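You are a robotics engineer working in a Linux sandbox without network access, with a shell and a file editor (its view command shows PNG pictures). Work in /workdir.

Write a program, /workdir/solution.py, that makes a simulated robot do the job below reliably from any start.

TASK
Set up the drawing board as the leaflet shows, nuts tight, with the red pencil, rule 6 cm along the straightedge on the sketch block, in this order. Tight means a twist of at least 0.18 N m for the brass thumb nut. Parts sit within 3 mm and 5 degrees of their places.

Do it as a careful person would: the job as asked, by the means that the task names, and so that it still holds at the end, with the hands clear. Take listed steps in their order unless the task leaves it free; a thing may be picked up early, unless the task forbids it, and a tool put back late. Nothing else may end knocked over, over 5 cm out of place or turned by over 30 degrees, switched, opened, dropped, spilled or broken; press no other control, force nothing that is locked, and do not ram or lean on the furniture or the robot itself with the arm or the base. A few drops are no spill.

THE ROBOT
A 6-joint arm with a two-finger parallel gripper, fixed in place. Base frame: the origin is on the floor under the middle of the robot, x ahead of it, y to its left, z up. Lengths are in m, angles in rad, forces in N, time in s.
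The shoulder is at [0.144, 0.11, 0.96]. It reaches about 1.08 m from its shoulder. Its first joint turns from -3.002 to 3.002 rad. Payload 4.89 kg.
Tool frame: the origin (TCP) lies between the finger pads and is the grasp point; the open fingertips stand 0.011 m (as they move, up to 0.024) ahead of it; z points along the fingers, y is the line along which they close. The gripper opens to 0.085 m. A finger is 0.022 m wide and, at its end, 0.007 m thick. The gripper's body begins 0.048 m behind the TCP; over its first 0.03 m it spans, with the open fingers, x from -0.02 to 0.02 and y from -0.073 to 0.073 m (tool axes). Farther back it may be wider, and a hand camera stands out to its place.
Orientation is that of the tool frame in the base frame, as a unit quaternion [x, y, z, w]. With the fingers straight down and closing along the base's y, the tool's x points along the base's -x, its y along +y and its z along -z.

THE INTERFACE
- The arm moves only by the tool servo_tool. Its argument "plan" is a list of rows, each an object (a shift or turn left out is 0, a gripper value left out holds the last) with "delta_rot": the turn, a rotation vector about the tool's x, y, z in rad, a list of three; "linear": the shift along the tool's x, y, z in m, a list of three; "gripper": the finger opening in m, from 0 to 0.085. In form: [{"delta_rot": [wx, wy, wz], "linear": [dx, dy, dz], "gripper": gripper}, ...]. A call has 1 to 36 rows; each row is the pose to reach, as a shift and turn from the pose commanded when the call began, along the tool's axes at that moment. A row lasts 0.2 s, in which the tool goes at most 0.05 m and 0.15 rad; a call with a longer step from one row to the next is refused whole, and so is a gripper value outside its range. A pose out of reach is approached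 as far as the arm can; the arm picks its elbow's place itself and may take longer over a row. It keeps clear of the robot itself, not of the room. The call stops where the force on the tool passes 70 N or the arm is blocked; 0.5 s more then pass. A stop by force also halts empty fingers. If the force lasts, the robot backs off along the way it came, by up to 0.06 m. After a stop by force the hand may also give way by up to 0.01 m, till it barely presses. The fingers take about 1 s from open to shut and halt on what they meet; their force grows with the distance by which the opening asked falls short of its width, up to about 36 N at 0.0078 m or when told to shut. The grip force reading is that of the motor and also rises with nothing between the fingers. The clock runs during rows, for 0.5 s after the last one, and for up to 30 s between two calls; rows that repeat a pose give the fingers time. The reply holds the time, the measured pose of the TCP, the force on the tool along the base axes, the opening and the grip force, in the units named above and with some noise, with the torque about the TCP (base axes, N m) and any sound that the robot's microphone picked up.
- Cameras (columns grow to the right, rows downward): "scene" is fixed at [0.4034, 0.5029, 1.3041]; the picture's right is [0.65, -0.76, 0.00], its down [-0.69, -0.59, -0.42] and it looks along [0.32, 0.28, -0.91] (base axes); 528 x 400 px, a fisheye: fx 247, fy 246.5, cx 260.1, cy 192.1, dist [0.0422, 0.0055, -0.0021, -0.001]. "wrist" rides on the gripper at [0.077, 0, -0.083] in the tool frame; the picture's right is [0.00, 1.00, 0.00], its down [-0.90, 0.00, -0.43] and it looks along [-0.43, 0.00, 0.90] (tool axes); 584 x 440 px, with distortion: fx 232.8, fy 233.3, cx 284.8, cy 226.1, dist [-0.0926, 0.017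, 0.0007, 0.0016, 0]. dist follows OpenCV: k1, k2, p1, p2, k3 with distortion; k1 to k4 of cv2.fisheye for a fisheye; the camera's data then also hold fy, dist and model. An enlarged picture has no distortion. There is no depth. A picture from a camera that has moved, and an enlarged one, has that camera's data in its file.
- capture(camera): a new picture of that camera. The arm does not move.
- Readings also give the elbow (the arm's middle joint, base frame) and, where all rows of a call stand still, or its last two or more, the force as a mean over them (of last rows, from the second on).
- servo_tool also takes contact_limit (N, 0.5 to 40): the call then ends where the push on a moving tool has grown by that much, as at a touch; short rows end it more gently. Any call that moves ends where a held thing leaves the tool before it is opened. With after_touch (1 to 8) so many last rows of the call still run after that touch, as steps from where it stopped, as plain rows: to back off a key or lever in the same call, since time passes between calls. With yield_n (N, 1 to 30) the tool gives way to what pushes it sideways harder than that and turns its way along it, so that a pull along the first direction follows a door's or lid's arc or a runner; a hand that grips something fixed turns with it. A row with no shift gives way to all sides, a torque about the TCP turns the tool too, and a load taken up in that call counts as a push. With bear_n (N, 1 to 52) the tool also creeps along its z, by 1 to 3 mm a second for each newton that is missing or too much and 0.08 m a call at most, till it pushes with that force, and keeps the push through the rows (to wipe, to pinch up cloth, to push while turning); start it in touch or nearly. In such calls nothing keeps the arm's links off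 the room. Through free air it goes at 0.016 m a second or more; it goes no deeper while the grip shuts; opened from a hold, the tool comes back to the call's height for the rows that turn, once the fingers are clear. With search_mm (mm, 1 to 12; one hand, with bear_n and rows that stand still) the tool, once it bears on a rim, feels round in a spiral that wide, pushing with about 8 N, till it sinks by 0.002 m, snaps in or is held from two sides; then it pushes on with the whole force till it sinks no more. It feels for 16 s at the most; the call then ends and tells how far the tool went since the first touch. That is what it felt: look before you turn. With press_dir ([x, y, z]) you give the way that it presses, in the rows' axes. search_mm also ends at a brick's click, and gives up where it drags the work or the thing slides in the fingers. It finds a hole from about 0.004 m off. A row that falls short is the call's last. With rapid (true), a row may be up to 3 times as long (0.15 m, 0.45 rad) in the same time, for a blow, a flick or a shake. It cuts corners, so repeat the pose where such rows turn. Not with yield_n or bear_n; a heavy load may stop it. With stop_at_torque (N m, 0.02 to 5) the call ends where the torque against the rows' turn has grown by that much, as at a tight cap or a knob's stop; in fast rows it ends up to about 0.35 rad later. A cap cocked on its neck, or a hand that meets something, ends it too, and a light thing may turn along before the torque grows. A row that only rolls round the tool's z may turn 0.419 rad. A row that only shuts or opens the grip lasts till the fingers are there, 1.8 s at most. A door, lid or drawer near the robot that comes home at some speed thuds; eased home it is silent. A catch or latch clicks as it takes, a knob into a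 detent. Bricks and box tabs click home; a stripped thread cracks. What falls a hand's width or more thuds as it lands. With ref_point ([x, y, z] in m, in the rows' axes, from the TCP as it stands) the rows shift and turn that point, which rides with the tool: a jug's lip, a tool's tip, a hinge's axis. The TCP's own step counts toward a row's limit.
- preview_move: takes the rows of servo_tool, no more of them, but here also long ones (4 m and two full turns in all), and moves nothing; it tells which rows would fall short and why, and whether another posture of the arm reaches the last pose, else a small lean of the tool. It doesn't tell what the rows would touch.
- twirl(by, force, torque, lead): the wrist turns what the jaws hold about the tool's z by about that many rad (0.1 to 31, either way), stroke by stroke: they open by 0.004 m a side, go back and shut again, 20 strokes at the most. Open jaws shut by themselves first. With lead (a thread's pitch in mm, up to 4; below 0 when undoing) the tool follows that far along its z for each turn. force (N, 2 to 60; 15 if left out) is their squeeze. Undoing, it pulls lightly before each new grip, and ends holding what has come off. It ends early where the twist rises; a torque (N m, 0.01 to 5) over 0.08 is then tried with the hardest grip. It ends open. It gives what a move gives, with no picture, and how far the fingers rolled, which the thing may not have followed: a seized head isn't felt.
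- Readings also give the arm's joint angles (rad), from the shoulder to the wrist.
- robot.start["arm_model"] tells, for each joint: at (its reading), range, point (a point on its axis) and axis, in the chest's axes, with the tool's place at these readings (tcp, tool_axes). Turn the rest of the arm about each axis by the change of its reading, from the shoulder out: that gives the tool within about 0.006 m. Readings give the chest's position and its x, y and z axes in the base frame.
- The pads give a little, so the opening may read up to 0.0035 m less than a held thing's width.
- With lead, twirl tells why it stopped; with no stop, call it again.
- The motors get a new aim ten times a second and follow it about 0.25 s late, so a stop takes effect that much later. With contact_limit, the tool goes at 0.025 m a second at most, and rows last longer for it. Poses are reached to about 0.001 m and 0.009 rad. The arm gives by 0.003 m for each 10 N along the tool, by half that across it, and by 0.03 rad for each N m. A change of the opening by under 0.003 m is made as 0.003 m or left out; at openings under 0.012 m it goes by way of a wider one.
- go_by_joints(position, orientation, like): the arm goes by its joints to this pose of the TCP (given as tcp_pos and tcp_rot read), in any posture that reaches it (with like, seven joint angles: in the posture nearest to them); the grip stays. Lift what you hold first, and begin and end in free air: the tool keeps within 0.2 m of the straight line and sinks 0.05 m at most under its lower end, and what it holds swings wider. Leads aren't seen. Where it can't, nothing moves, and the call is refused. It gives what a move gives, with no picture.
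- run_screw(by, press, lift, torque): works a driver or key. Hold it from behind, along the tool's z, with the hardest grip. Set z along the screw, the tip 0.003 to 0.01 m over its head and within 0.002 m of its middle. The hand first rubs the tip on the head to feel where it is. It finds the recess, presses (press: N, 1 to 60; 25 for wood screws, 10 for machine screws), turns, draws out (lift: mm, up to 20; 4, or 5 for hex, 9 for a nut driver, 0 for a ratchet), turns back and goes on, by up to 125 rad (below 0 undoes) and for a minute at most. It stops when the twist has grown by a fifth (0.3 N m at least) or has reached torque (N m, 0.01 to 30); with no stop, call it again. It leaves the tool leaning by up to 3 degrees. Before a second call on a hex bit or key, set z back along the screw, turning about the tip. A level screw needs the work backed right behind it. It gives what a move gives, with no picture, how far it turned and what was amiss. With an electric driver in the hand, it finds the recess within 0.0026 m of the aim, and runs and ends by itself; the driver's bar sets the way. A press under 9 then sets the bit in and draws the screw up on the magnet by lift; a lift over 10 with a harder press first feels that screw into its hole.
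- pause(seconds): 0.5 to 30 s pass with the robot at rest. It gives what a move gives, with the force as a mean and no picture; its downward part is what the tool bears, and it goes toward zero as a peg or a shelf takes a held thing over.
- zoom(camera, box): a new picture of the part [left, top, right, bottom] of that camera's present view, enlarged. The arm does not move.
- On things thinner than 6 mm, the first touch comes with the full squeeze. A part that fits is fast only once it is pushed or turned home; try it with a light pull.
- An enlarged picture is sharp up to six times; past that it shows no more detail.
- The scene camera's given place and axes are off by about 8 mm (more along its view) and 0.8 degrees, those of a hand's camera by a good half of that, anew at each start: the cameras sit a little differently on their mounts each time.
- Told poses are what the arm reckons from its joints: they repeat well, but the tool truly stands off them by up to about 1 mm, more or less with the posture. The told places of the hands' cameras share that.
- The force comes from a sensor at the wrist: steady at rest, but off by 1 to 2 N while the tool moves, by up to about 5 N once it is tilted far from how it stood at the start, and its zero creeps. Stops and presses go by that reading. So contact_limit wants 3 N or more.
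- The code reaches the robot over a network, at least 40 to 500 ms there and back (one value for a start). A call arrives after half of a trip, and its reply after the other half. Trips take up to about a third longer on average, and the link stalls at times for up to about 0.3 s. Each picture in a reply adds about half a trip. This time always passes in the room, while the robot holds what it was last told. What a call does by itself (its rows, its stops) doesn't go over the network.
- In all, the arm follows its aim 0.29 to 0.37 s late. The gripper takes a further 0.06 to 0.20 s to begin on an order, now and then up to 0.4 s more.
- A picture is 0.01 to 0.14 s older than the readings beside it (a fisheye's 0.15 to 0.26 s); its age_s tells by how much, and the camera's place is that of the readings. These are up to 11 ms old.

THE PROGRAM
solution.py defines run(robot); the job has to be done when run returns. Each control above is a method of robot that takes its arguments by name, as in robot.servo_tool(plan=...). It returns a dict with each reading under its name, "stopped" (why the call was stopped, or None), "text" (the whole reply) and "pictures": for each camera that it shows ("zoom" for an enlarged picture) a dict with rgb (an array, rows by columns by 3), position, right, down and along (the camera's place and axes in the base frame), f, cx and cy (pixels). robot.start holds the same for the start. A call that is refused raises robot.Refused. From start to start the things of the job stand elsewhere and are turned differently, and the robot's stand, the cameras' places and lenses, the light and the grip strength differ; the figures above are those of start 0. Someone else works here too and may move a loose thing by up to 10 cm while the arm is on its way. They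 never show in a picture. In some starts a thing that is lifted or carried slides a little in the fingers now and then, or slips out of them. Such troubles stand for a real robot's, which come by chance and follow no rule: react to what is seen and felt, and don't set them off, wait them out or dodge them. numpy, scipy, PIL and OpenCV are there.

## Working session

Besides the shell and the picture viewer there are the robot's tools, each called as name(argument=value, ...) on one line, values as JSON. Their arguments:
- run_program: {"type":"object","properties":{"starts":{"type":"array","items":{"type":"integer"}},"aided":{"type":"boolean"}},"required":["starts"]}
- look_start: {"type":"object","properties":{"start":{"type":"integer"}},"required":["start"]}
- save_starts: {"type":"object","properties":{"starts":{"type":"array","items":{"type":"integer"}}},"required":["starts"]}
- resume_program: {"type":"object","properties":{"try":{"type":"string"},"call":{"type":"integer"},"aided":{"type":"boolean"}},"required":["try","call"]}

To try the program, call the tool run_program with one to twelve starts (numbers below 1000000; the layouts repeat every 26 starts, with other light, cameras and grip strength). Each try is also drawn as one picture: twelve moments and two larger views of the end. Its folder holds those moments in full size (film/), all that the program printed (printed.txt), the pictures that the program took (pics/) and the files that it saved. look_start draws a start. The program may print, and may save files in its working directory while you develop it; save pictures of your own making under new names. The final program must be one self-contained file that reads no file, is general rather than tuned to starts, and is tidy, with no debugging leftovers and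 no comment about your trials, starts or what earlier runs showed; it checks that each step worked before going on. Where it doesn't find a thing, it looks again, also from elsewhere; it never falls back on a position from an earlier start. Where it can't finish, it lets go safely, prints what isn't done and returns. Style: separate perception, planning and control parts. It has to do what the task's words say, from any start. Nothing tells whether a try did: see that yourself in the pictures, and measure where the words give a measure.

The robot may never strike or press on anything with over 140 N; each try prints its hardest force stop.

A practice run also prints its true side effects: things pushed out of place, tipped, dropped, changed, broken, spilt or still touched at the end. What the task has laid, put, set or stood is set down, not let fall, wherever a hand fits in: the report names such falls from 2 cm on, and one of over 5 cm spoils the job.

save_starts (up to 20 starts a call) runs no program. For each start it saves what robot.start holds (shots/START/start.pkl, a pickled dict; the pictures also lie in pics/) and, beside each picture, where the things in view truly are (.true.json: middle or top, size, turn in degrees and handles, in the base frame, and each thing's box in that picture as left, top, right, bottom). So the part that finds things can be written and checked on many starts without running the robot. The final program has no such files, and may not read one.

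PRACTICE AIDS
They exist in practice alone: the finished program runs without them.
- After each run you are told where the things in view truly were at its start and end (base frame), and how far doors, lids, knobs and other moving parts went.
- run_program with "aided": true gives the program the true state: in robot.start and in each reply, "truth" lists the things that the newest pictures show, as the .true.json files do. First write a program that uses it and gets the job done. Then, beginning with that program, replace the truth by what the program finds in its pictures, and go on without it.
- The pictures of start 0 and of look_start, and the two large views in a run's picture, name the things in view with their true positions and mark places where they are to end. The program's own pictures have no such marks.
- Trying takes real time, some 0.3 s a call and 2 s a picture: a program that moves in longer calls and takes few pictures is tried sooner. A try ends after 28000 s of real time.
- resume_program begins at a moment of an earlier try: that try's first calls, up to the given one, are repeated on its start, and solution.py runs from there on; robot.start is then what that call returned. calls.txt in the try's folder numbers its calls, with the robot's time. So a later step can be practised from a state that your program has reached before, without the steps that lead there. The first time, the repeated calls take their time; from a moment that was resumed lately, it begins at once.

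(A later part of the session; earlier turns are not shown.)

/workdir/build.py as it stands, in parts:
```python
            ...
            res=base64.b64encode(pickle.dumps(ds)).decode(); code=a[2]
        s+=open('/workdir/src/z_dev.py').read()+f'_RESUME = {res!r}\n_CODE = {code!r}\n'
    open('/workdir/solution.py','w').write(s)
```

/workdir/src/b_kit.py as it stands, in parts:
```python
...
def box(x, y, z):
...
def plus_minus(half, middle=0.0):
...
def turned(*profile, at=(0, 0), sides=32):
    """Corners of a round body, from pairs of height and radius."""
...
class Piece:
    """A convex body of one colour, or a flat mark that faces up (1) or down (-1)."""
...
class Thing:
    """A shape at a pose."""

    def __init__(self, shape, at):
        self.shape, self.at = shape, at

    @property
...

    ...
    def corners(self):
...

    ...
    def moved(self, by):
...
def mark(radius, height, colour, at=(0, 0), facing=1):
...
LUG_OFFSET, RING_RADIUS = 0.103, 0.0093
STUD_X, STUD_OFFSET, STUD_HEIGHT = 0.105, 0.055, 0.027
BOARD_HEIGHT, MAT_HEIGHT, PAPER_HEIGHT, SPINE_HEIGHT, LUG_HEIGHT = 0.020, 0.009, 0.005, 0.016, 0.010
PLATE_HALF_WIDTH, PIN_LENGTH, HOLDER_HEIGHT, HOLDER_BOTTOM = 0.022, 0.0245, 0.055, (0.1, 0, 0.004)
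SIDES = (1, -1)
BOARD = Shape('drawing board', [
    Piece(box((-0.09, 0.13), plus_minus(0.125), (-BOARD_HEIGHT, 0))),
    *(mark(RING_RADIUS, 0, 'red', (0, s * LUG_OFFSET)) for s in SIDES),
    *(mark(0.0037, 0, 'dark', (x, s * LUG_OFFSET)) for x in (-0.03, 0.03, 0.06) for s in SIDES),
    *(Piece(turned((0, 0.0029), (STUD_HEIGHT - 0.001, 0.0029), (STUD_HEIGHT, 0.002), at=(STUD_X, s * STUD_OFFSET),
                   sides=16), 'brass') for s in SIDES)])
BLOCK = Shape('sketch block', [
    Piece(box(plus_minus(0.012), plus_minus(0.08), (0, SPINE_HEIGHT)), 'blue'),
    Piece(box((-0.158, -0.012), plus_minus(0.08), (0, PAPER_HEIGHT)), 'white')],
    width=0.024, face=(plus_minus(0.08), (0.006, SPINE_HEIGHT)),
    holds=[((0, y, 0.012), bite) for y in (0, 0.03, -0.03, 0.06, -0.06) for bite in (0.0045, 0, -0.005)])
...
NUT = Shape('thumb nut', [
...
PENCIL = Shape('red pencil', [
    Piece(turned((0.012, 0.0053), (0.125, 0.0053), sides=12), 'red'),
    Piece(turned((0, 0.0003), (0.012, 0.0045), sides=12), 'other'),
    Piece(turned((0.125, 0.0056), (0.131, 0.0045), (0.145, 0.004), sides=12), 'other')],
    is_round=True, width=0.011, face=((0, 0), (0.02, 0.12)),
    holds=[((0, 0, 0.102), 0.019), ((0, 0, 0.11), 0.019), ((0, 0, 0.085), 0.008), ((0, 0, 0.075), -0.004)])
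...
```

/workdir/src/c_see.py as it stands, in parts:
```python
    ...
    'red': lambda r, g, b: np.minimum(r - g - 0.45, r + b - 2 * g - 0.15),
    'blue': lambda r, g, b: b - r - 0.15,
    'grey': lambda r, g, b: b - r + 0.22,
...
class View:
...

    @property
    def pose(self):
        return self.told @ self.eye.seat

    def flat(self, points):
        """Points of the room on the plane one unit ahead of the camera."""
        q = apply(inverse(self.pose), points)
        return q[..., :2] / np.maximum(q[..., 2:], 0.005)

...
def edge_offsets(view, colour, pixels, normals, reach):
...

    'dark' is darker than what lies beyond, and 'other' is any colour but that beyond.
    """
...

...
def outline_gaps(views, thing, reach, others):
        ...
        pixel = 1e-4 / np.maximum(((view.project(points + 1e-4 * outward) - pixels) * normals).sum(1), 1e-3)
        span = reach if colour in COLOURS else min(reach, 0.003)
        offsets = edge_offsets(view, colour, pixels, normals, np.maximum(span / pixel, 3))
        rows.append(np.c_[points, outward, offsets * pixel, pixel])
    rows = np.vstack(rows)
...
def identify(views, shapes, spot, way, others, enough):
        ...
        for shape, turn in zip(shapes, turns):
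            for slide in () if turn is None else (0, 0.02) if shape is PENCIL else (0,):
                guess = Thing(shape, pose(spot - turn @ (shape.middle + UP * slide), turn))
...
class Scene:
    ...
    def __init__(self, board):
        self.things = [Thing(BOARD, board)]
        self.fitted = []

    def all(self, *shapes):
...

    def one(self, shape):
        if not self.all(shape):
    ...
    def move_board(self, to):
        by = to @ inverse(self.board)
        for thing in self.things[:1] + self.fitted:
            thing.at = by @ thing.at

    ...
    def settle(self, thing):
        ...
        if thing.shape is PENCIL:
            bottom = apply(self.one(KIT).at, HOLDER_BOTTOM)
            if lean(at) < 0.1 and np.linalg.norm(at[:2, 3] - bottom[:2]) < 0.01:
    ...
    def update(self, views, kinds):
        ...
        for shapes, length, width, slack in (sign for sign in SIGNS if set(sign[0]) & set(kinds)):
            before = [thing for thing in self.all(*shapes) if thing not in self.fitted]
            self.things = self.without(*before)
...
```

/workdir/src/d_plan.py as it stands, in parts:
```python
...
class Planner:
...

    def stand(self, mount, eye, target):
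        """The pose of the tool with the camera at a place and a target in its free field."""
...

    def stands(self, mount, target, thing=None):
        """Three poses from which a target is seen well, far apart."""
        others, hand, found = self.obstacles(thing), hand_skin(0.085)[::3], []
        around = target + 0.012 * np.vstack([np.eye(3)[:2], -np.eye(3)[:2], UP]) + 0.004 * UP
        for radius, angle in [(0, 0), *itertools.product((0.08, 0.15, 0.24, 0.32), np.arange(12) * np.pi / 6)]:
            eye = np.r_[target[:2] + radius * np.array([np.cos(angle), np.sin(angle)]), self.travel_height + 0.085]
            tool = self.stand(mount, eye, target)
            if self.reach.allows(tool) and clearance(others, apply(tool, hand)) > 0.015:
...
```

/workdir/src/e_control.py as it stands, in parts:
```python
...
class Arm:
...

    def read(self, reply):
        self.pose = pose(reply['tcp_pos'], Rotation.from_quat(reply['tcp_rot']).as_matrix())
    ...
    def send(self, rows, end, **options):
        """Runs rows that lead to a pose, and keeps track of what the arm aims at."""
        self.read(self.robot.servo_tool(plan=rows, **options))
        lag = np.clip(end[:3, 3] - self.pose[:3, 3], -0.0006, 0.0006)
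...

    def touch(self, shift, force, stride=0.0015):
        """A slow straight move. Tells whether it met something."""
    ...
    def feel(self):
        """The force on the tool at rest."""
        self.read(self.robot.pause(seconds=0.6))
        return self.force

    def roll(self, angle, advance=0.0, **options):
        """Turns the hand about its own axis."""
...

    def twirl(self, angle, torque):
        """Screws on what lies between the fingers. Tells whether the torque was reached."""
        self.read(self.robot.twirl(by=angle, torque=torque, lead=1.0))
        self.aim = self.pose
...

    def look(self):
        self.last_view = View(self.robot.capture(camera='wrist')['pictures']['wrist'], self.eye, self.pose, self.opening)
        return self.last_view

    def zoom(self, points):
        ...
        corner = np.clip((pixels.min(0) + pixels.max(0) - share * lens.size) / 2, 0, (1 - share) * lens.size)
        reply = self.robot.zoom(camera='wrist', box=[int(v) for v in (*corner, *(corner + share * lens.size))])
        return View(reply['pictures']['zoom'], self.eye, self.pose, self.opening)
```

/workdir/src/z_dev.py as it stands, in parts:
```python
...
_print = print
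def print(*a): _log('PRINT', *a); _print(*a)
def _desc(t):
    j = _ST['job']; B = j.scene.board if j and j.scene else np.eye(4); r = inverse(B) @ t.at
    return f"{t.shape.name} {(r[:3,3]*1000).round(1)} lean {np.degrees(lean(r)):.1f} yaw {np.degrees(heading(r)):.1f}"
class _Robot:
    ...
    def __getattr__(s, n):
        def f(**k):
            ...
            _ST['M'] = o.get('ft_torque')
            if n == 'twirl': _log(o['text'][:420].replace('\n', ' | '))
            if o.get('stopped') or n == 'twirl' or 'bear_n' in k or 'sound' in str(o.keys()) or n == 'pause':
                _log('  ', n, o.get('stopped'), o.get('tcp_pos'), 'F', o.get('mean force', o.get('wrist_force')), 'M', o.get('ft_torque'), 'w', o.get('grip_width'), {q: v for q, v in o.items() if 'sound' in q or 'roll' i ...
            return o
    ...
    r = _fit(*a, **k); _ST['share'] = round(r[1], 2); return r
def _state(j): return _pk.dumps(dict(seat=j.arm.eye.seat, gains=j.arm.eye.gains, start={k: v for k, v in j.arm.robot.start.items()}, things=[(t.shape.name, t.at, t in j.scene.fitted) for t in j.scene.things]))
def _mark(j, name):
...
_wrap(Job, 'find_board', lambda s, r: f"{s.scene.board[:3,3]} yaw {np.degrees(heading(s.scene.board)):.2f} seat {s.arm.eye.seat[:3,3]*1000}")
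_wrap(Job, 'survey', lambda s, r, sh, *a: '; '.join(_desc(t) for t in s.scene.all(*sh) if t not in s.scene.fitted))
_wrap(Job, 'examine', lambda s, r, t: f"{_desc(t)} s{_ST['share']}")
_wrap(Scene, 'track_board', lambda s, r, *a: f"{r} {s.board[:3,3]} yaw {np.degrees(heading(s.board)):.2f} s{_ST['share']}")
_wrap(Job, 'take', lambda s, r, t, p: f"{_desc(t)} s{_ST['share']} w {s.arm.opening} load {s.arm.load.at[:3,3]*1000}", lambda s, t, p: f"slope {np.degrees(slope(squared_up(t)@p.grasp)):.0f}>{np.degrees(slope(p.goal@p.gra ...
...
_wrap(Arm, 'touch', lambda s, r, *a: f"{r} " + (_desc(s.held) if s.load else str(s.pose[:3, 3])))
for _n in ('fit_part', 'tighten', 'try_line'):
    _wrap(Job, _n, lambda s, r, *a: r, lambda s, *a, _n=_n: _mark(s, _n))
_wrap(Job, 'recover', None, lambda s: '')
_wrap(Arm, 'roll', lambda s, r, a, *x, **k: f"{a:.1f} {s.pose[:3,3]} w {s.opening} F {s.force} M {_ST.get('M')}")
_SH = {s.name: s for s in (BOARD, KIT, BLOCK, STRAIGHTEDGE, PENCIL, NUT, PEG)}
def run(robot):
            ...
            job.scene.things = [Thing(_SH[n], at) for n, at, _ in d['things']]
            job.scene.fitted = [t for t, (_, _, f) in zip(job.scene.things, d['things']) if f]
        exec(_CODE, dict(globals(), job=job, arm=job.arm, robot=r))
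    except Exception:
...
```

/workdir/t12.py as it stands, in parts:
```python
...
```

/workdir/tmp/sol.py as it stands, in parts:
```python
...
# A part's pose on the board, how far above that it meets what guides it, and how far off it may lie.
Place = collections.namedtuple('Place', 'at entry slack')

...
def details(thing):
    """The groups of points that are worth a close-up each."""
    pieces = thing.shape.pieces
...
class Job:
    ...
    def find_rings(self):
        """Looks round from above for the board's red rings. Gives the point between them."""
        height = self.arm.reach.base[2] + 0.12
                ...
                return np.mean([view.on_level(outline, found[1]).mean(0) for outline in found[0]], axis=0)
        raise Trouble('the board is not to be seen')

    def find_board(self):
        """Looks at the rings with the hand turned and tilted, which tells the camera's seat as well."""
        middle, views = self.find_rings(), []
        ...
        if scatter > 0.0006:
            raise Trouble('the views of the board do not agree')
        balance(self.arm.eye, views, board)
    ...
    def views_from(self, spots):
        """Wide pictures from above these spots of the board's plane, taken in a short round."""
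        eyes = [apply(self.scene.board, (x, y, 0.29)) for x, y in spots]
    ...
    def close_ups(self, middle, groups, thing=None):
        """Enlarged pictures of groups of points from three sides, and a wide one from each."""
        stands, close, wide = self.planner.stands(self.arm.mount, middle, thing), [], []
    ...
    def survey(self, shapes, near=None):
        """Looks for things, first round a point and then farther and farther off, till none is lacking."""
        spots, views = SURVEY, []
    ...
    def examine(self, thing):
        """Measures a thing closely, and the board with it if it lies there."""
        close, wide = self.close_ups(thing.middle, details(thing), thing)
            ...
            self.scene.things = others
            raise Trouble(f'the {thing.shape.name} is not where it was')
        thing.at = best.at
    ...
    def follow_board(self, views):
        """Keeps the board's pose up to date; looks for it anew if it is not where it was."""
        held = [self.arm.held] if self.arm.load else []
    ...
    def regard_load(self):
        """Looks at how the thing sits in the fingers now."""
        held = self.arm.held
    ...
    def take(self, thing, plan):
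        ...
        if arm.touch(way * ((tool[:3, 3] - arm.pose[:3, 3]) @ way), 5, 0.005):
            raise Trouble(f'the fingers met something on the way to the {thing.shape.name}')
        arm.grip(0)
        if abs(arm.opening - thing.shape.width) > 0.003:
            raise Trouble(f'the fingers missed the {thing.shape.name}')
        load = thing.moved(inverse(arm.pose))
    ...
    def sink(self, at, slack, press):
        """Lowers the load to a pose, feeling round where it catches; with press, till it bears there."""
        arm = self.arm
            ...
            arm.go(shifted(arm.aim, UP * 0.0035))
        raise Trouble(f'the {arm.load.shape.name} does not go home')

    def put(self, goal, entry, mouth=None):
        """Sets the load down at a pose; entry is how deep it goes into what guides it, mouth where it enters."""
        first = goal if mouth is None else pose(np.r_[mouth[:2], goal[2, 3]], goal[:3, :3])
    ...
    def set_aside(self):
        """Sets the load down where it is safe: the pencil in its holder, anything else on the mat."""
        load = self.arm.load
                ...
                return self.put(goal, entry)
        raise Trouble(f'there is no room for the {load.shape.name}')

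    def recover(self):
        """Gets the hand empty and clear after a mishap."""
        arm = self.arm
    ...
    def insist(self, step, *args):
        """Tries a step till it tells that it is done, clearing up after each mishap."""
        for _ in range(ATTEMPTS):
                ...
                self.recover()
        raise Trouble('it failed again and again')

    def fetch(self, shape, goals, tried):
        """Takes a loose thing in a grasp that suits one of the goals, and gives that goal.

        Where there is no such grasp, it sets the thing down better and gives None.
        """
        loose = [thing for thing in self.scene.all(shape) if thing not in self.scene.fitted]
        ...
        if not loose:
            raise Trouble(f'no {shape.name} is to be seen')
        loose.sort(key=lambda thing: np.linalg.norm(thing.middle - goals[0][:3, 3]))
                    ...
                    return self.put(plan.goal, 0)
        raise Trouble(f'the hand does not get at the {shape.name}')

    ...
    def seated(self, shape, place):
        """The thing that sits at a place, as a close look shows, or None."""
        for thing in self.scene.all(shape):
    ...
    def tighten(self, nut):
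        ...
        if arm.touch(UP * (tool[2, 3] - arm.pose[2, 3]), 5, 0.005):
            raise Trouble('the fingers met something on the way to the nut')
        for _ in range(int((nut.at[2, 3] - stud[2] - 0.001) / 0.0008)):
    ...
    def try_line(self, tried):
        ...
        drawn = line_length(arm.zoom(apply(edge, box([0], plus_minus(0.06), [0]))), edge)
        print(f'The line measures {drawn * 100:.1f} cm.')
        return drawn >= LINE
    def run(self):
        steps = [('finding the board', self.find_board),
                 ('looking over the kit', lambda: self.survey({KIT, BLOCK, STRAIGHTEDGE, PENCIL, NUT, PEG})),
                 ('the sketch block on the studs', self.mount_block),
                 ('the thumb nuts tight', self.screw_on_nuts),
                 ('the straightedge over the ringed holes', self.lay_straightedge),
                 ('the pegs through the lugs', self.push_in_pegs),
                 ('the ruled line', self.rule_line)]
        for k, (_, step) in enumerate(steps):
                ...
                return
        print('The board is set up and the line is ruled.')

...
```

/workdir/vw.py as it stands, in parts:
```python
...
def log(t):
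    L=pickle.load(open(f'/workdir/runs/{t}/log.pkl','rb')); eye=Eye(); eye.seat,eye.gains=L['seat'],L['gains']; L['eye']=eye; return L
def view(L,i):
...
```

```bash
cd /workdir; python3 - <<'E'
def edit(p,pairs):
    s=open(p).read()
    for a,b in pairs:
        assert s.count(a)==1,(p,a,s.count(a))
        s=s.replace(a,b)
    open(p,'w').write(s)
def between(p,a,b):
    s=open(p).read(); return s[s.index(a):s.index(b,s.index(a))]
edit('src/b_kit.py',[
('''    """A shape at a pose."""

    def __init__(self, shape, at):
        self.shape, self.at = shape, at
''','''    """A shape at a pose; fitted once it is seen to sit at its place on the board."""

    def __init__(self, shape, at):
        self.shape, self.at, self.fitted = shape, at, False
'''),
("= 0.022, 0.0245, 0.055,","= 0.021, 0.0245, 0.055,"),
('''    Piece(turned((0.012, 0.0053), (0.125, 0.0053), sides=12), 'red'),
    Piece(turned((0, 0.0003), (0.012, 0.0045), sides=12), 'other'),
    Piece(turned((0.125, 0.0056), (0.131, 0.0045), (0.145, 0.004), sides=12), 'other')],
    is_round=True, width=0.011, face=((0, 0), (0.02, 0.12)),''','''    Piece(turned((0.026, 0.0051), (0.1245, 0.0051), sides=12), 'red'),
    Piece(turned((0, 0.0003), (0.026, 0.0045), sides=12)),
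    Piece(turned((0.1245, 0.005), (0.131, 0.0045), (0.145, 0.0036), sides=12)),
    mark(0.0055, 0.1245, 'not red')],
    is_round=True, width=0.011, face=((0, 0), (0.03, 0.12)),'''),
])
p='src/c_see.py'
edit(p,[
("    'blue': lambda","    'not red': lambda r, g, b: -COLOURS['red'](r, g, b),\n    'blue': lambda"),
('''        span = reach if colour in COLOURS else min(reach, 0.003)
        offsets = edge_offsets(view, colour, pixels, normals, np.maximum(span / pixel, 3))
''','''        wide, narrow = (np.maximum(span / pixel, 3) for span in (reach, min(reach, 0.003)))
        offsets = edge_offsets(view, colour, pixels, normals, wide if colour in COLOURS else narrow)
        if thing.shape is STRAIGHTEDGE and reach < 0.003:
            offsets = np.where(np.isnan(offsets), edge_offsets(view, 'any', pixels, normals, narrow), offsets)
'''),
("and 'other' is any colour but that beyond.","and 'any' is any colour but that beyond."),
("(0, 0.02) if shape is PENCIL","(0, 0.0125) if shape is PENCIL"),
('''        self.things = [Thing(BOARD, board)]
        self.fitted = []
''','''        self.things = [Thing(BOARD, board)]
'''),
('''    def one(self, shape):''','''    def loose(self, *shapes):
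        return [thing for thing in self.all(*shapes) if not thing.fitted]

    def one(self, shape):'''),
('''        for thing in self.things[:1] + self.fitted:
            thing.at = by @ thing.at''','''        for thing in self.things:
            if thing.fitted or thing.shape is BOARD:
                thing.at = by @ thing.at'''),
("before = [thing for thing in self.all(*shapes) if thing not in self.fitted]","before = self.loose(*shapes)"),
])
p='src/d_plan.py'
edit(p,[(between(p,"    def stand(self","    def stands("),'''    def stand(self, mount, eye, points):
        """The pose of the tool with the camera at a place and these points in its free field."""
        yaw = np.arctan2(*(points.mean(0) - self.reach.base)[1::-1])
        toward = (points - eye) @ rot(UP * yaw)
        ahead = np.arctan2(toward[:, 0], -toward[:, 2])
        for most in (0.55, 0.35, 0.15, -0.05):
            turn = tool_turn(yaw, -rot(UP * yaw) @ EY * min(max(0, ahead.max() - most), ahead.min() + 0.27))
            tool = pose(eye - turn @ mount[:3, 3], turn)
            tool = shifted(tool, UP * max(0, self.travel_height - tool[2, 3]))
            if self.reach.allows(tool):
                break
        return tool

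'''),
('''    def stands(self, mount, target, thing=None):
        """Three poses from which a target is seen well, far apart."""
        others, hand, found = self.obstacles(thing), hand_skin(0.085)[::3], []
''','''    def stands(self, mount, points, thing=None):
        """Three poses from which these points are seen well, far apart."""
        others, hand, found = self.obstacles(thing), hand_skin(0.085)[::3], []
        target = points.mean(0) if thing is None else thing.middle
'''),
("tool = self.stand(mount, eye, target)","tool = self.stand(mount, eye, points)"),
])
p='src/e_control.py'
edit(p,[
('''    def read(self, reply):''','''    def call(self, name, **arguments):
        try:
            return getattr(self.robot, name)(**arguments)
        except self.robot.Refused as refusal:
            raise Trouble(f'a call was refused ({refusal})') from None

    def read(self, reply):'''),
("self.robot.servo_tool(plan=rows, **options)","self.call('servo_tool', plan=rows, **options)"),
("self.robot.pause(seconds=0.6)","self.call('pause', seconds=0.6)"),
("self.robot.twirl(by=angle, torque=torque, lead=1.0)","self.call('twirl', by=angle, torque=torque, lead=1.0)"),
("        self.last_view = View(self.robot.capture(camera='wrist')['pictures']['wrist'], self.eye, self.pose, self.opening)\n",
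 "        picture = self.call('capture', camera='wrist')['pictures']['wrist']\n        self.last_view = View(picture, self.eye, self.pose, self.opening)\n"),
("self.robot.zoom(camera='wrist', box","self.call('zoom', camera='wrist', box"),
("def touch(self, shift, force, stride=0.0015)","def touch(self, shift, force, stride=0.001)"),
(between(p,"    def roll(","    def twirl("),'''    def roll(self, angle, **options):
        """Turns the hand about its own axis. Tells whether it went all the way."""
        parts = np.linspace(0, angle, int(abs(angle) / 0.4) + 2)[1:]
        self.send([dict(delta_rot=[0, 0, part]) for part in parts.tolist()],
                  self.aim @ level_pose((0, 0, 0), angle), **options)
        return not self.stopped

'''),
])
E
cat > src/f_job.py <<'E'


# ======================================================================================
# The job
# ======================================================================================

# A part's pose on the board, how far above that it meets what guides it, and how far off it may lie.
Place = collections.namedtuple('Place', 'at entry slack')

BLOCK_PLACE = Place(pose((STUD_X, 0, 0)), STUD_HEIGHT, 0.003)
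NUT_PLACES = [Place(pose((STUD_X, s * STUD_OFFSET, STUD_HEIGHT - 0.005)), 0.005, 0.0025) for s in SIDES]
STRAIGHTEDGE_PLACE = Place(pose((0, 0, PAPER_HEIGHT)), 0, 0.002)
PEG_PLACES = [Place(pose((0, s * LUG_OFFSET, PAPER_HEIGHT + LUG_HEIGHT - PIN_LENGTH)), PIN_LENGTH, 0.003)
              for s in SIDES]

NUDGES = [np.zeros(3)] + [rot(UP * (2 * np.pi * k / count + radius * 500)) @ EX * radius
                          for radius, count in ((0.0012, 5), (0.0023, 8)) for k in range(count)]
SURVEY = [(x, y) for x in (-0.06, 0.11) for y in (-0.32, -0.12, 0.1, 0.3)]
OUTSKIRTS = [(0.03, -0.45), (-0.14, -0.22), (-0.14, 0), (-0.14, 0.22), (0.03, 0.45), (0.03, 0)]
LINE, TORQUE, ATTEMPTS = 0.06, 0.3, 12
MISHAPS = (Trouble, ValueError, cv2.error)


def details(thing):
    """The groups of points that are worth a close-up each."""
    pieces = thing.shape.pieces
    groups = [p.corners for p in pieces[2:4]] if thing.shape is STRAIGHTEDGE else [
        pieces[0].corners if thing.shape is BLOCK else thing.shape.corners]
    return [apply(thing.at, corners) for corners in groups]


class Job:
    def __init__(self, robot):
        self.arm = Arm(robot)
        self.scene = self.planner = None

    # ---- Finding things ----

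    def find_rings(self):
        """Looks round from above for the board's red rings. Gives the point between them."""
        height = self.arm.reach.base[2] + 0.12
        self.arm.go(self.arm.reach.drawn_in(shifted(self.arm.aim, UP * max(0, height - self.arm.aim[2, 3]))))
        for radius, bearing in itertools.product((0.58, 0.72), (0.45, 0.1, 0.8, -0.3, -0.7)):
            self.arm.go(pose(rot(UP * bearing) @ (radius, 0, height), tool_turn(0)))
            view = self.arm.look()
            found = ring_pair(view)
            if found:
                return np.mean([view.on_level(outline, found[1]).mean(0) for outline in found[0]], axis=0)
        raise Trouble('the board is not to be seen')

    def find_board(self):
        """Looks at the rings with the hand turned and tilted, which tells the camera's seat as well."""
        middle, views = self.find_rings(), []
        for yaw, tilt, offset in ((0, (0, 0, 0), (-0.05, 0, 0.3)), (0, (0, -0.4, 0), (-0.13, 0, 0.26)),
                                  (0, (0, 0.3, 0), (0, 0, 0.28)), (0, (0.35, 0, 0), (-0.03, -0.09, 0.27)),
                                  (0, (-0.35, 0, 0), (-0.03, 0.09, 0.27)), (1.5, (0, 0, 0), (0, -0.03, 0.28)),
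                                  (-1.5, (0, 0, 0), (0, 0.03, 0.28))):
            turn = tool_turn(yaw, tilt)
            self.arm.go(self.arm.reach.drawn_in(pose(middle + offset - turn @ self.arm.mount[:3, 3], turn)))
            views.append(self.arm.look())
        board, scatter = calibrate(self.arm.eye, views)
        if scatter > 0.0006:
            self.arm.eye.seat = np.eye(4)
            raise Trouble('the views of the board do not agree')
        balance(self.arm.eye, views, board)
        board = max((board @ level_pose((0, 0, 0), yaw) for yaw in (0, np.pi)),
                    key=lambda at: support(views, Thing(BOARD, at)))
        self.scene = Scene(board)
        self.planner = Planner(self.arm.reach, self.scene)
        return True

    def travel(self, tool):
        self.arm.go(*self.planner.route(self.arm.aim, tool, self.arm.opening, self.arm.load))

    def look_from(self, tool):
        """A wide picture, with empty fingers spread out of the way."""
        self.travel(tool)
        if not self.arm.load and self.arm.opening < 0.08:
            self.arm.grip(0.085)
        return self.arm.look()

    def views_from(self, spots):
        """Wide pictures from above these spots of the board's plane, taken in a short round."""
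        eyes = [apply(self.scene.board, (x, y, 0.29)) for x, y in spots]
        turn, views = tool_turn(heading(self.scene.board)), []
        while eyes:
            eye = eyes.pop(int(np.argmin([np.linalg.norm(e - self.arm.pose[:3, 3]) for e in eyes])))
            views.append(self.look_from(self.arm.reach.drawn_in(pose(eye - turn @ self.arm.mount[:3, 3], turn))))
        return views

    def close_ups(self, groups, thing=None):
        """Enlarged pictures of groups of points from three sides, and a wide one from each."""
        stands, close, wide = self.planner.stands(self.arm.mount, np.vstack(groups), thing), [], []
        while stands:
            wide.append(self.look_from(stands.pop(int(np.argmin([np.linalg.norm(T - self.arm.pose) for T in stands])))))
            close += [self.arm.zoom(points) for points in groups]
        return close, wide

    def survey(self, shapes, near=None):
        """Looks for things, first round a point and then farther and farther off, till none is lacking."""
        spots, views = SURVEY, []
        if near is not None:
            spots = sorted(SURVEY, key=lambda spot: np.linalg.norm(apply(self.scene.board, (*spot, 0)) - near))
        for batch in ([spots] if near is None else [spots[:4], spots[4:]]) + [OUTSKIRTS]:
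            views += self.views_from(batch)
            for spot, kinds in self.scene.update(views, shapes)[:5]:
                if self.scene.lacks(kinds):
                    self.scene.update(self.close_ups([spot + box(*[plus_minus(0.035)] * 3)])[0], kinds)
            if not self.scene.lacks(shapes):
                return

    def examine(self, thing):
        """Measures a thing closely, and the board with it if it lies there."""
        close, wide = self.close_ups(details(thing), thing)
        others = self.scene.without(thing)
        if np.linalg.norm(thing.middle - self.scene.board[:3, 3]) < 0.15:
            self.follow_board(wide)
        best, share = fit(close if thing.shape in (NUT, PEG) else close + wide, thing, others, 0.005, 0.004, 0.2)
        if thing.shape in (NUT, PEG) and (share < 0.7 or lean(best.at) > 0.17):
            other, rival = identify(close, [thing.shape], thing.middle, EX, others, 0.9)
            best, share = (other, rival) if rival > share + 0.02 else (best, share)
        if share < 0.42:
            self.scene.things = others
            raise Trouble(f'the {thing.shape.name} is not where it was')
        thing.at = best.at
        self.scene.settle(thing)
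        return share

    def follow_board(self, views):
        """Keeps the board's pose up to date; looks for it anew if it is not where it was."""
        held = [self.arm.held] if self.arm.load else []
        if self.scene.track_board(views, held):
            return True
        for view in self.views_from([(-0.05, 0)]):
            found = ring_pair(view)
            if found:
                a, b = (view.on_level(outline, self.scene.board[2, 3]).mean(0) for outline in found[0])
                yaw = heading(self.scene.board)
                yaw += wrap(2 * (np.arctan2(*(a - b)[1::-1]) - np.pi / 2 - yaw)) / 2
                self.scene.move_board(level_pose((a + b) / 2, yaw))
            self.scene.track_board([view], [self.arm.held] if self.arm.load else [])
        return False

    def regard_load(self):
        """Looks at how the thing sits in the fingers now."""
        held, axes = self.arm.held, self.arm.pose[:3, :3]
        views = [self.arm.zoom(held.corners)]
        seen, share = fit(views, held, (), 0.007, (0.0008, 0.0004, 0.003), (0.002, 0.02, 0.002), axes)
        if share < 0.45:
            seen, share = max((fit(views, held.moved(pose(-UP * slide)), (), 0.012, (0.004, 0.0004, 0.006),
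                                   (0.002, 0.3, 0.002), axes) for slide in (0, 0.008, 0.018)),
                              key=lambda result: result[1])
        if share > 0.35:
            self.arm.load = seen.moved(inverse(self.arm.pose))

    # ---- Taking and putting ----

    def take(self, thing, plan):
        arm, others = self.arm, self.scene.without(thing)
        thing.at = squared_up(thing)
        if abs(arm.opening - plan.opening) > 0.002:
            arm.grip(plan.opening)
        self.travel(backed(thing.at @ plan.grasp, HOVER))
        seen, share = fit([arm.zoom(thing.corners)], thing, others, 0.004, (0.001, 0.001, 0.0002), (0.002, 0.002, 0.02))
        if share < 0.35:
            raise Trouble(f'the {thing.shape.name} is not where it was')
        if not thing.shape.is_round:
            thing.at = seen.at
        thing.at = shifted(thing.at, seen.middle - thing.middle)
        tool = thing.at @ plan.grasp
        arm.settle(backed(tool, HOVER - 0.005), (0, 0, HOVER))
        way = tool[:3, 2]
        if arm.touch(way * ((tool[:3, 3] - arm.pose[:3, 3]) @ way), 5, 0.005):
            raise Trouble(f'the fingers met something on the way to the {thing.shape.name}')
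        arm.grip(0)
        if abs(arm.opening - thing.shape.width) > 0.003:
            raise Trouble(f'the fingers missed the {thing.shape.name}')
        load = thing.moved(inverse(arm.pose))
        across = load.at[:3, :3] @ plan.grasp[:3, 1]
        point = apply(load.at, plan.grasp[:3, 3] + plan.grasp[:3, 2] * 0.015)
        arm.load = load.moved(pose(point * (1, 0, 1), swing(across, EY)) @ pose(-point))
        self.scene.things = others
        rise = HOLDER_HEIGHT + 0.015 if thing.shape is PENCIL and lean(thing.at) < 0.2 else 0.03
        arm.go(self.planner.lift(arm.aim, arm.load, self.planner.obstacles(), rise))

    def tool_for(self, at):
        return at @ inverse(self.arm.load.at)

    def carry(self, at):
        self.travel(self.tool_for(at))
        self.regard_load()

    def sink(self, at, slack, press):
        """Lowers the load to a pose, feeling round where it catches; with press, till it bears there."""
        arm = self.arm
        for nudge in NUDGES:
            above = arm.held.at[2, 3] - at[2, 3]
            arm.settle(self.tool_for(shifted(at, nudge + UP * above)), arm.load.at[:3, 3])
            met = arm.touch(-UP * (arm.held.at[2, 3] - at[2, 3] + (0.006 if press else 0)), 4)
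            if met and arm.held.at[2, 3] - at[2, 3] > slack:
                self.regard_load()
            if arm.held.at[2, 3] - at[2, 3] < slack and (met or not press):
                return
            arm.go(shifted(arm.aim, UP * 0.0035))
        raise Trouble(f'the {arm.load.shape.name} does not go home')

    def put(self, goal, entry, mouth=None):
        """Sets the load down at a pose; entry is how deep it goes into what guides it, mouth where it enters."""
        first = goal if mouth is None else pose(np.r_[mouth[:2], goal[2, 3]], goal[:3, :3])
        self.arm.go(self.tool_for(shifted(first, UP * (entry + 0.006))))
        if mouth is not None:
            self.sink(shifted(first, UP * (entry - 0.007)), 0.002, False)
        self.sink(goal, 0.002 if entry < 0.01 else 0.004, True)
        self.release()

    def release(self):
        arm, thing = self.arm, self.arm.held
        arm.load = None
        arm.grip(thing.shape.width + 0.012)
        self.scene.things.append(thing)
        arm.touch(-arm.pose[:3, 2] * 0.03, 8, 0.005)
        arm.go(arm.reach.drawn_in(backed(arm.aim, 0.03)))

    def set_aside(self):
        """Sets the load down where it is safe: the pencil in its holder, anything else on the mat."""
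        load = self.arm.load
        if load.shape is PENCIL:
            choices, entry = [spun(self.scene.holder)], HOLDER_HEIGHT - HOLDER_BOTTOM[2]
        else:
            choices, entry = self.planner.rests(self.arm.held), 0
        for goals in choices:
            _, goal = self.planner.best_goal(load.shape, inverse(load.at), goals, self.planner.obstacles())
            if goal is not None:
                self.carry(shifted(goal, UP * (entry + 0.015)))
                return self.put(goal, entry)
        raise Trouble(f'there is no room for the {load.shape.name}')

    def recover(self):
        """Gets the hand empty and clear after a mishap."""
        arm = self.arm

        def set_aside():
            arm.touch(UP * 0.03, 8, 0.005)
            self.set_aside()

        def set_down():
            arm.touch(-UP * 0.25, 4, 0.003)
            self.release()

        def back_off():
            arm.grip(min(0.085, arm.opening + 0.008))
            arm.touch(-arm.pose[:3, 2] * 0.04, 15, 0.005)
            arm.go(arm.reach.drawn_in(shifted(arm.aim, UP * max(0, self.planner.travel_height - arm.aim[2, 3]))))

        for action in (set_aside, set_aside, set_down, back_off):
            try:
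                if self.scene and (arm.load or action is back_off):
                    action()
            except MISHAPS as mishap:
                print(f'While clearing up: {mishap}.')

    def insist(self, step, *args):
        """Tries a step till it tells that it is done, clearing up after each mishap."""
        for _ in range(ATTEMPTS):
            try:
                if step(*args):
                    return
            except MISHAPS as mishap:
                print(f'Mishap: {mishap}.')
                self.recover()
        raise Trouble('it failed again and again')

    def locate(self, shape):
        """Looks anew for the loose things of a shape, and for the small things that may stand near them."""
        near = (self.scene.loose(shape) or self.scene.things)[0].middle
        self.survey({shape, NUT, PEG, PENCIL} if shape.is_round else {shape}, near)

    def fetch(self, shape, goals, tried):
        """Takes a loose thing in a grasp that suits one of the goals, and gives that goal.

        Where there is no such grasp, it sets the thing down better and gives None.
        """
        loose = sorted(self.scene.loose(shape), key=lambda thing: np.linalg.norm(thing.middle - goals[0][:3, 3]))
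        if not loose:
            raise Trouble(f'no {shape.name} is to be seen')
        for thing in loose:
            self.examine(thing)
            for aside, choice in enumerate(itertools.chain([goals], self.planner.rests(thing))):
                plan = self.planner.transfer(thing, choice, tried)
                if plan:
                    tried.append(squared_up(thing) @ plan.grasp)
                    self.take(thing, plan)
                    if not aside:
                        return plan.goal
                    self.carry(shifted(plan.goal, UP * 0.015))
                    return self.put(plan.goal, 0)
        raise Trouble(f'the hand does not get at the {shape.name}')

    def seated(self, shape, place):
        """The thing that sits at a place, as a close look shows, or None."""
        for thing in self.scene.all(shape):
            if np.linalg.norm(thing.at[:3, 3] - apply(self.scene.board, place.at[:3, 3])) < 0.012:
                self.examine(thing)
                off = inverse(self.scene.board @ place.at) @ thing.at
                askew = 0 if shape.is_round else abs(np.sin(heading(off))) * np.abs(shape.corners[:, 1]).max()
                thing.fitted = np.linalg.norm(off[:2, 3]) + askew < place.slack and off[2, 3] < 0.0025 and lean(off) < 0.07
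                if thing.fitted:
                    return thing
        return None

    def fit_part(self, shape, place, tried):
        """Gives the part that is seen to sit at a place; if there is none, puts one there and gives None."""
        thing = self.seated(shape, place)
        if not thing:
            self.locate(shape)
            thing = self.seated(shape, place)
        if thing:
            return thing
        goal = self.scene.board @ place.at
        if shape is STRAIGHTEDGE and self.scene.one(shape).at[:3, 0] @ goal[:3, 0] < 0:
            goal = goal @ level_pose((0, 0, 0), np.pi)
        goal = self.fetch(shape, spun(goal) if shape.is_round else [goal], tried)
        if goal is not None:
            on_board = inverse(self.scene.board) @ goal
            self.carry(shifted(goal, UP * (place.entry + (0.016 if place.entry else 0.03))))
            if not self.follow_board([self.arm.look()]):
                self.carry(shifted(self.scene.board @ on_board, UP * (place.entry + 0.016)))
            goal, mouth = self.scene.board @ on_board, None
            if shape is PEG:
                lugs = apply(self.scene.one(STRAIGHTEDGE).at, [(0, s * LUG_OFFSET, 0) for s in SIDES])
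                mouth = min(lugs, key=lambda lug: np.linalg.norm(lug - goal[:3, 3]))
            self.put(goal, place.entry, mouth)
        return None

    # ---- The steps ----

    def look_over_kit(self):
        self.survey({KIT, BLOCK, STRAIGHTEDGE, PENCIL, NUT, PEG})
        return not self.scene.lacks([KIT, PENCIL])

    def screw_on(self, place, tried):
        """Sets a nut on its stud, runs it down in long strokes and turns it home with a set torque."""
        nut = self.fit_part(NUT, place, tried)
        if not nut:
            return False
        arm, stroke = self.arm, 5.3
        seat = apply(self.scene.board, (*place.at[:2, 3], SPINE_HEIGHT))
        tool = pose(seat + UP * (0.007 + fingertip(NUT.width)), tool_turn(0))
        tool[:3, :3] = tool_turn(arm.reach.bearing(tool) + stroke / 2)
        arm.grip(NUT.width + 0.012)
        self.travel(backed(tool, 0.03))
        arm.settle(backed(tool, 0.025), (0, 0, 0.04))
        if arm.touch(UP * (tool[2, 3] - arm.pose[2, 3]), 5, 0.005):
            raise Trouble('the fingers met something on the way to the nut')
        for _ in range(int((nut.at[2, 3] - seat[2] - 0.001) / 0.0008)):
            arm.grip(0)
            free = arm.roll(stroke, stop_at_torque=TORQUE / 2)
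            arm.grip(NUT.width + 0.008)
            arm.roll(arm.reach.yaw(arm.aim) - arm.reach.yaw(tool))
            if not free:
                break
        arm.roll(stroke / 2)
        tight = any(arm.twirl(15, TORQUE) for _ in range(4))
        arm.grip(NUT.width + 0.012)
        arm.go(backed(arm.aim, 0.04))
        nut.at = shifted(nut.at, seat - nut.at[:3, 3])
        self.examine(nut)
        return tight and abs(nut.at[2, 3] - seat[2]) < 0.0015

    def push_in_peg(self, place, tried):
        """Puts a peg through a lug. As long as no peg holds the straightedge, that is laid again if need be."""
        if not any(peg.fitted or np.linalg.norm(peg.at[:3, 3] - apply(self.scene.board, place.at[:3, 3])) < 0.004
                   for peg in self.scene.all(PEG)):
            self.insist(self.fit_part, STRAIGHTEDGE, STRAIGHTEDGE_PLACE, [])
        else:
            self.inspect_straightedge()
        return self.fit_part(PEG, place, tried)

    def inspect_straightedge(self):
        if self.scene.lacks([STRAIGHTEDGE]):
            self.locate(STRAIGHTEDGE)
        ruler = self.scene.one(STRAIGHTEDGE)
        self.examine(ruler)
        ruler.fitted = True
        return ruler

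    def rule_line(self, tried):
        """Rules a line along the plate's edge that is away from the spine, unless a long enough one is seen there."""
        arm, ruler, board = self.arm, self.inspect_straightedge(), self.scene.board
        yaw = heading(board) + wrap(2 * (heading(ruler.at) - heading(board))) / 2
        edge = level_pose(np.r_[ruler.at[:2, 3], board[2, 3] + PAPER_HEIGHT], yaw) @ pose((-PLATE_HALF_WIDTH, 0, 0))
        if tried:
            strip = apply(edge, box([0], plus_minus(0.06), [0]))
            self.look_from(self.planner.stand(arm.mount, apply(edge, (-0.1, 0, 0.25)), strip))
            drawn = line_length(arm.zoom(strip), edge)
            print(f'The line measures {drawn * 100:.1f} cm.')
            if drawn >= LINE:
                return True
        length = LINE + 0.003
        start = edge @ pose((-0.0035, -length / 2, 0))
        self.locate(PENCIL)
        goal = self.fetch(PENCIL, [start @ level_pose((0, 0, 0), turn) for turn in (0, np.pi)], tried)
        if goal is not None:
            self.carry(shifted(goal, UP * 0.025))
            arm.settle(self.tool_for(shifted(goal, UP * 0.008)), arm.load.at[:3, 3])
            arm.rule(inward=edge[:3, 0], along=edge[:3, 1] * length)
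            self.set_aside()
        return False

    def return_pencil(self, tried):
        """Sees to it that the pencil stands in its holder."""
        if self.scene.lacks([PENCIL]):
            self.locate(PENCIL)
        pencil = self.scene.one(PENCIL)
        self.examine(pencil)
        if lean(pencil.at) < 0.1 and np.linalg.norm(pencil.at[:3, 3] - self.scene.holder[:3, 3]) < 0.01:
            return True
        if self.fetch(PENCIL, spun(self.scene.holder), tried) is not None:
            self.set_aside()
        return False

    def run(self):
        steps = [('finding the board', self.find_board),
                 ('looking over the kit', self.look_over_kit),
                 ('the sketch block on the studs', self.fit_part, BLOCK, BLOCK_PLACE, []),
                 ('the first thumb nut tight', self.screw_on, NUT_PLACES[0], []),
                 ('the second thumb nut tight', self.screw_on, NUT_PLACES[1], []),
                 ('the straightedge over the ringed holes', self.fit_part, STRAIGHTEDGE, STRAIGHTEDGE_PLACE, []),
                 ('the first peg through its lug', self.push_in_peg, PEG_PLACES[0], []),
                 ('the second peg through its lug', self.push_in_peg, PEG_PLACES[1], []),
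                 ('the ruled line', self.rule_line, []),
                 ('the pencil back in its holder', self.return_pencil, [])]
        for k, (_, *step) in enumerate(steps):
            try:
                self.insist(*step)
            except Trouble as trouble:
                print(f'Stopped: {trouble}. Not done: {"; ".join(name for name, *_ in steps[k:])}.')
                return
        print('The board is set up and the line is ruled.')


def run(robot):
    Job(robot).run()
E
python3 - <<'E'
import os; os.chdir('/workdir')
def edit(p,pairs):
    s=open(p).read()
    for a,b in pairs:
        assert s.count(a)==1,(p,a,s.count(a))
        s=s.replace(a,b)
    open(p,'w').write(s)
edit('src/e_control.py',[('''    def look(self):''','''    def rule(self, inward, along):
        """Feels for the paper and then for the edge beside the pencil's tip, and draws along that edge."""
        if not self.touch(-UP * 0.016, 3):
            raise Trouble('the pencil does not meet the paper')
        self.go(shifted(self.aim, UP * 0.002))
        free = self.feel()
        for _ in range(10):
            self.follow([shifted(self.aim, inward * 0.0007)] * 2)
            if (free - self.feel()) @ inward > 0.6:
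                break
        else:
            raise Trouble('the pencil does not meet the straightedge')
        bearing = dict(bear_n=3, press_dir=(-UP @ self.pose[:3, :3]).tolist())
        self.follow([self.aim] * 8, **bearing)
        self.follow([shifted(self.aim, along * min(1, k / 32)) for k in range(1, 35)], **bearing)
        self.go(shifted(self.aim, UP * 0.003 - inward * 0.001), shifted(self.aim, UP * 0.025 - inward * 0.004))

    def look(self):''')])
edit('src/c_see.py',[('''    @property
    def table_height(self):''','''    @property
    def holder(self):
        """The pose of a pencil that stands in its holder."""
        return self.one(KIT).at @ pose(HOLDER_BOTTOM)

    @property
    def table_height(self):'''),("bottom = apply(self.one(KIT).at, HOLDER_BOTTOM)","bottom = self.holder[:3, 3]")])
s=open('src/z_dev.py').read()
s=s.replace("(t.shape.name, t.at, t in j.scene.fitted)","(t.shape.name, t.at, t.fitted)").replace("for t in s.scene.all(*sh) if t not in s.scene.fitted","for t in s.scene.loose(*sh)")
s=s.replace("            job.scene.fitted = [t for t, (_, _, f) in zip(job.scene.things, d['things']) if f]\n","            for t, (_, _, f) in zip(job.scene.things, d['things']): t.fitted = f\n")
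s=s.replace("""lambda s, r, t: f"{_desc(t)} s{_ST['share']}")\n_wrap(Scene""","""lambda s, r, t: f"{_desc(t)} s{r:.2f}")\n_wrap(Scene""")
s=s.replace("for _n in ('fit_part', 'tighten', 'try_line'):\n    _wrap(Job, _n, lambda s, r, *a: r,","for _n in ('fit_part', 'screw_on', 'push_in_peg', 'rule_line', 'return_pencil'):\n    _wrap(Job, _n, lambda s, r, *a: bool(r),")
s=s.replace("def print(*a): _log('PRINT', *a); _print(*a)","""def print(*a):
    import sys
    _log('PRINT', *a); _print(*a)
    if sys.exc_info()[0] and sys.exc_info()[0] is not Trouble: _log(_tb.format_exc())""")
s=s.replace("            if n == 'twirl': _log(o['text'][:420].replace('\\n', ' | '))\n","")
s=s.replace("_log('  ', n, o.get('stopped'),","_log('  ', n, (o.get('stopped') or '').split(';')[0][:60],")
s=s.replace("""f"{a:.1f} {s.pose[:3,3]} w {s.opening} F {s.force} M {_ST.get('M')}")""","""f"{a:.1f} {r} M {_ST.get('M')}")""")
open('src/z_dev.py','w').write(s)
E
python3 t11.py 014_start0 str 107:116 108:116 109:116 110:116 111:116 112:116; python3 t12.py; python3 t7.py 1 2 3 4 5 6 7 8 9 10 11 12 | cut -c1-250
```

```text
127 -0.004 [-0.3556  0.1683 -0.3958] 0.7242871250261095
127 0 [-0.1991  0.2222  0.2552] 0.6968959558287591
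127 0.004 [-0.2253  0.2667  0.816 ] 0.7105554796344965
128 -0.004 [-0.4327  0.1753 -0.6358] 0.6638765814943198
128 0 [-0.3439  0.224   0.0226] 0.6743990412543545
128 0.004 [-0.329   0.2953  0.6504] 0.6708386445674779
1 t 2 2 n=8 | oard 0.2 -0.3 0/0 | lock 0.1 0.7 0/0 | edge 0.8 -0.3 4/0 | ncil 0.8 -0.1 1/2 |  nut 0.5 -0.7 3/0 s0.87 | peg 0.3 -0.8 1/0 s0.87 |  nut 0.4 -0.5 1/0 s0.86 | peg 0.4 -0.5 0/0 s0.93 
2 t 5 2 n=8 | oard 0.4 0.2 0/0 | lock 0.4 -0.5 2/0 | edge 0.4 -0.7 4/0 | ncil 0.8 -0.3 2/2 | peg 0.3 -0.1 1/0 s0.82 |  nut 0.2 -0.1 2/0 s0.74 | peg 0.2 0.1 0/0 s0.88 |  nut 0.3 -0.6 0/0 s0.94 
3 t 2 1 n=8 | oard 0.5 0.3 0/0 | lock 0.4 -1.1 1/0 | edge 0.6 0.3 3/0 | ncil 0.8 -0.5 2/2 | peg 0.2 -0.2 0/0 s0.86 | peg 0.2 0.1 0/0 s0.79 |  nut 0.3 0.2 49/49 s0.88 |  nut 0.8 -0.4 16/17 s0.90 
4 t 14 8 n=7 | oard 1.4 -0.2 0/0 | lock 0.9 -2.2 2/0 | edge 0.7 1.2 4/0 | ncil 1.1 -0.8 1/2 |  nut 0.3 -0.7 1/0 s0.77 | peg 80.0 24.4 15/0 s0.29 | peg 0.5 0.0 1/0 s0.79 
5 t 8 2 n=7 | oard 1.8 0.4 0/0 | lock 0.9 -1.5 1/0 | edge 1.2 1.0 3/0 | ncil 2.4 -0.4 1/2 |  nut 0.4 -0.5 2/0 s0.67 | peg 1.0 -0.6 0/0 s0.66 |  nut 1.0 -0.4 1/0 s0.74 
6 t 3 1 n=8 | oard 0.4 -0.2 0/0 | lock 0.6 -1.1 2/0 | edge 1.0 -0.9 4/0 | ncil 0.8 -0.4 1/2 |  nut 0.3 0.0 1/0 s0.92 | peg 0.8 -0.0 1/0 s0.77 |  nut 0.4 -0.2 1/0 s0.81 | peg 0.4 -0.0 1/0 s0.79 
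7 t 2 1 n=8 | oard 0.3 -0.2 0/0 | lock 0.0 -2.8 2/0 | edge 1.0 -0.3 4/0 | ncil 1.1 -0.3 1/2 | peg 0.3 -0.1 1/0 s0.78 |  nut 0.1 -0.1 42/42 s0.85 |  nut 0.7 -0.9 16/17 s0.93 | peg 0.4 -0.8 0/0 s0.91 
8 t 4 1 n=8 | oard 0.4 0.2 0/0 | lock 0.6 -3.3 1/0 | edge 0.6 -0.6 3/0 | ncil 1.3 -0.3 2/2 | peg 0.2 -0.5 0/0 s0.78 |  nut 0.2 -0.8 1/0 s0.89 | peg 0.6 -0.9 0/0 s0.83 |  nut 0.4 -0.3 4/0 s0.70 
9 t 3 2 n=8 | oard 0.3 -0.3 0/0 | lock 0.4 -1.6 1/0 | edge 0.4 -0.3 4/0 | ncil 0.8 -0.3 2/2 | peg 0.2 -0.3 1/0 s0.83 |  nut 0.3 -0.3 1/0 s0.80 |  nut 0.1 -0.4 1/0 s0.85 | peg 0.1 -0.5 0/0 s0.93 
10 t 5 2 n=8 | oard 1.0 -0.4 0/0 | lock 0.7 0.4 0/0 | edge 1.1 -0.8 4/0 | ncil 0.3 -1.1 3/2 | peg 1.1 -0.2 1/0 s0.82 |  nut 0.3 -1.0 0/0 s0.85 | peg 0.2 -0.9 0/0 s0.83 |  nut 0.5 -1.2 2/0 s0.84 
11 t 2 1 n=8 | oard 0.5 -0.4 0/0 | lock 0.5 -1.1 1/0 | edge 1.0 -1.0 4/0 | ncil 0.4 -0.5 1/2 |  nut 0.9 -0.2 6/0 s0.81 | peg 0.1 -1.3 0/0 s0.86 |  nut 0.1 -0.7 3/0 s0.81 | peg 0.1 -1.4 0/0 s0.86 
12 t 5 2 n=7 | oard 0.2 0.1 0/0 | lock 0.2 0.9 0/0 | edge 1.1 -1.1 3/0 | ncil 0.3 -0.5 1/2 |  nut 0.2 -0.4 0/0 s0.84 |  nut 0.2 -0.1 41/41 s0.81 | peg 0.2 -0.3 0/0 s0.82 
```

View /workdir/tmp/v.png

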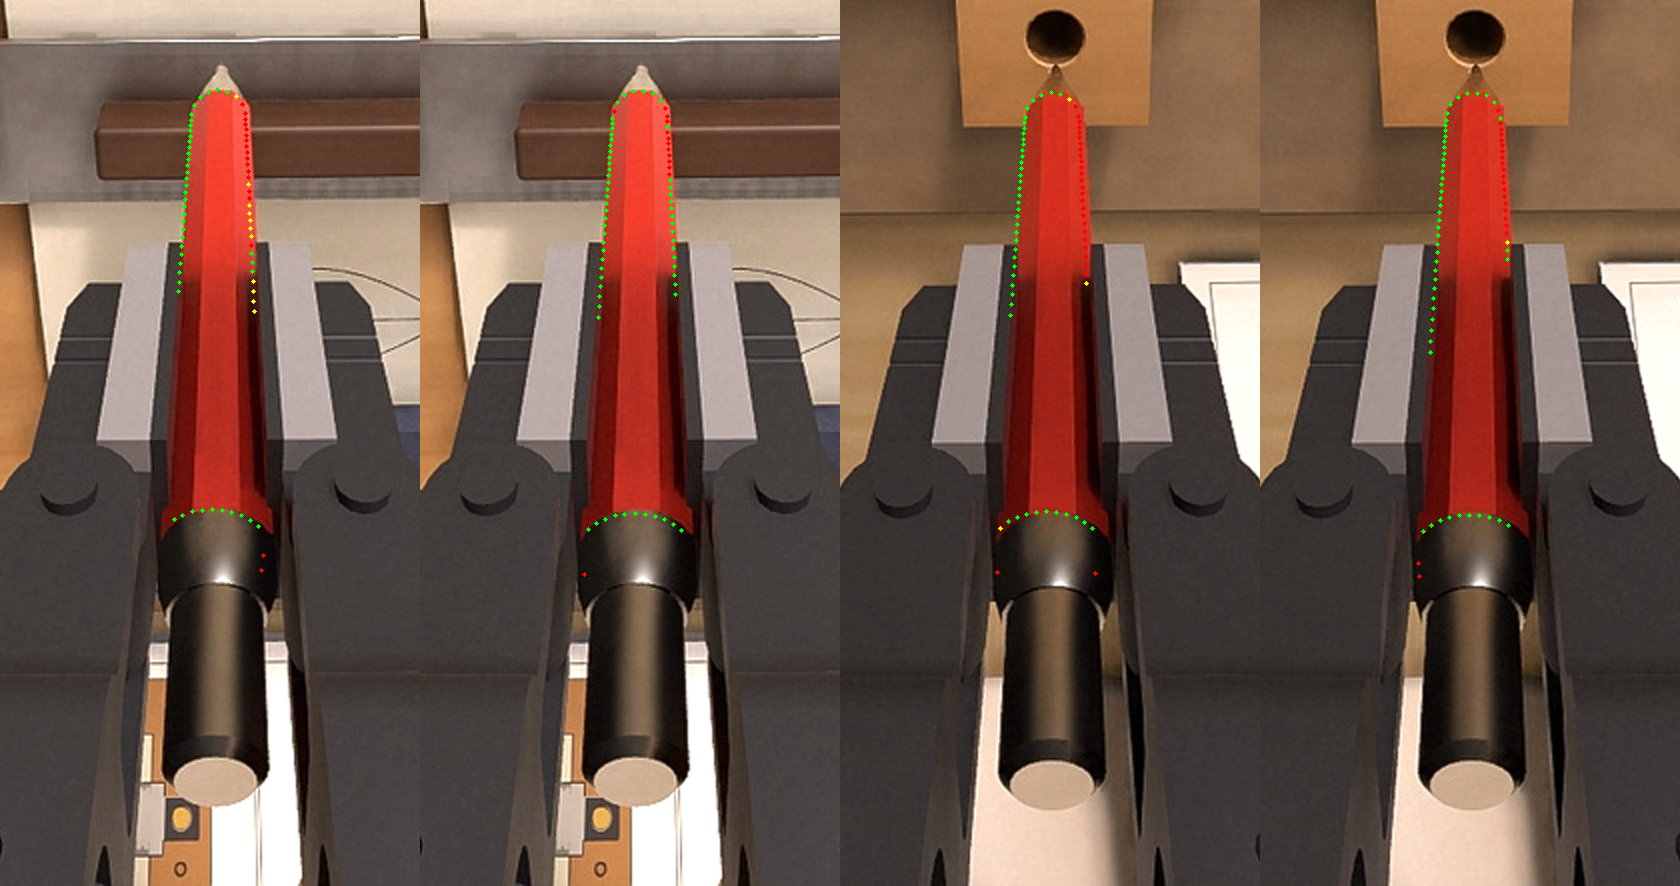

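```bash
cd /workdir; python3 build.py dev; nproc
```

```text
2
```

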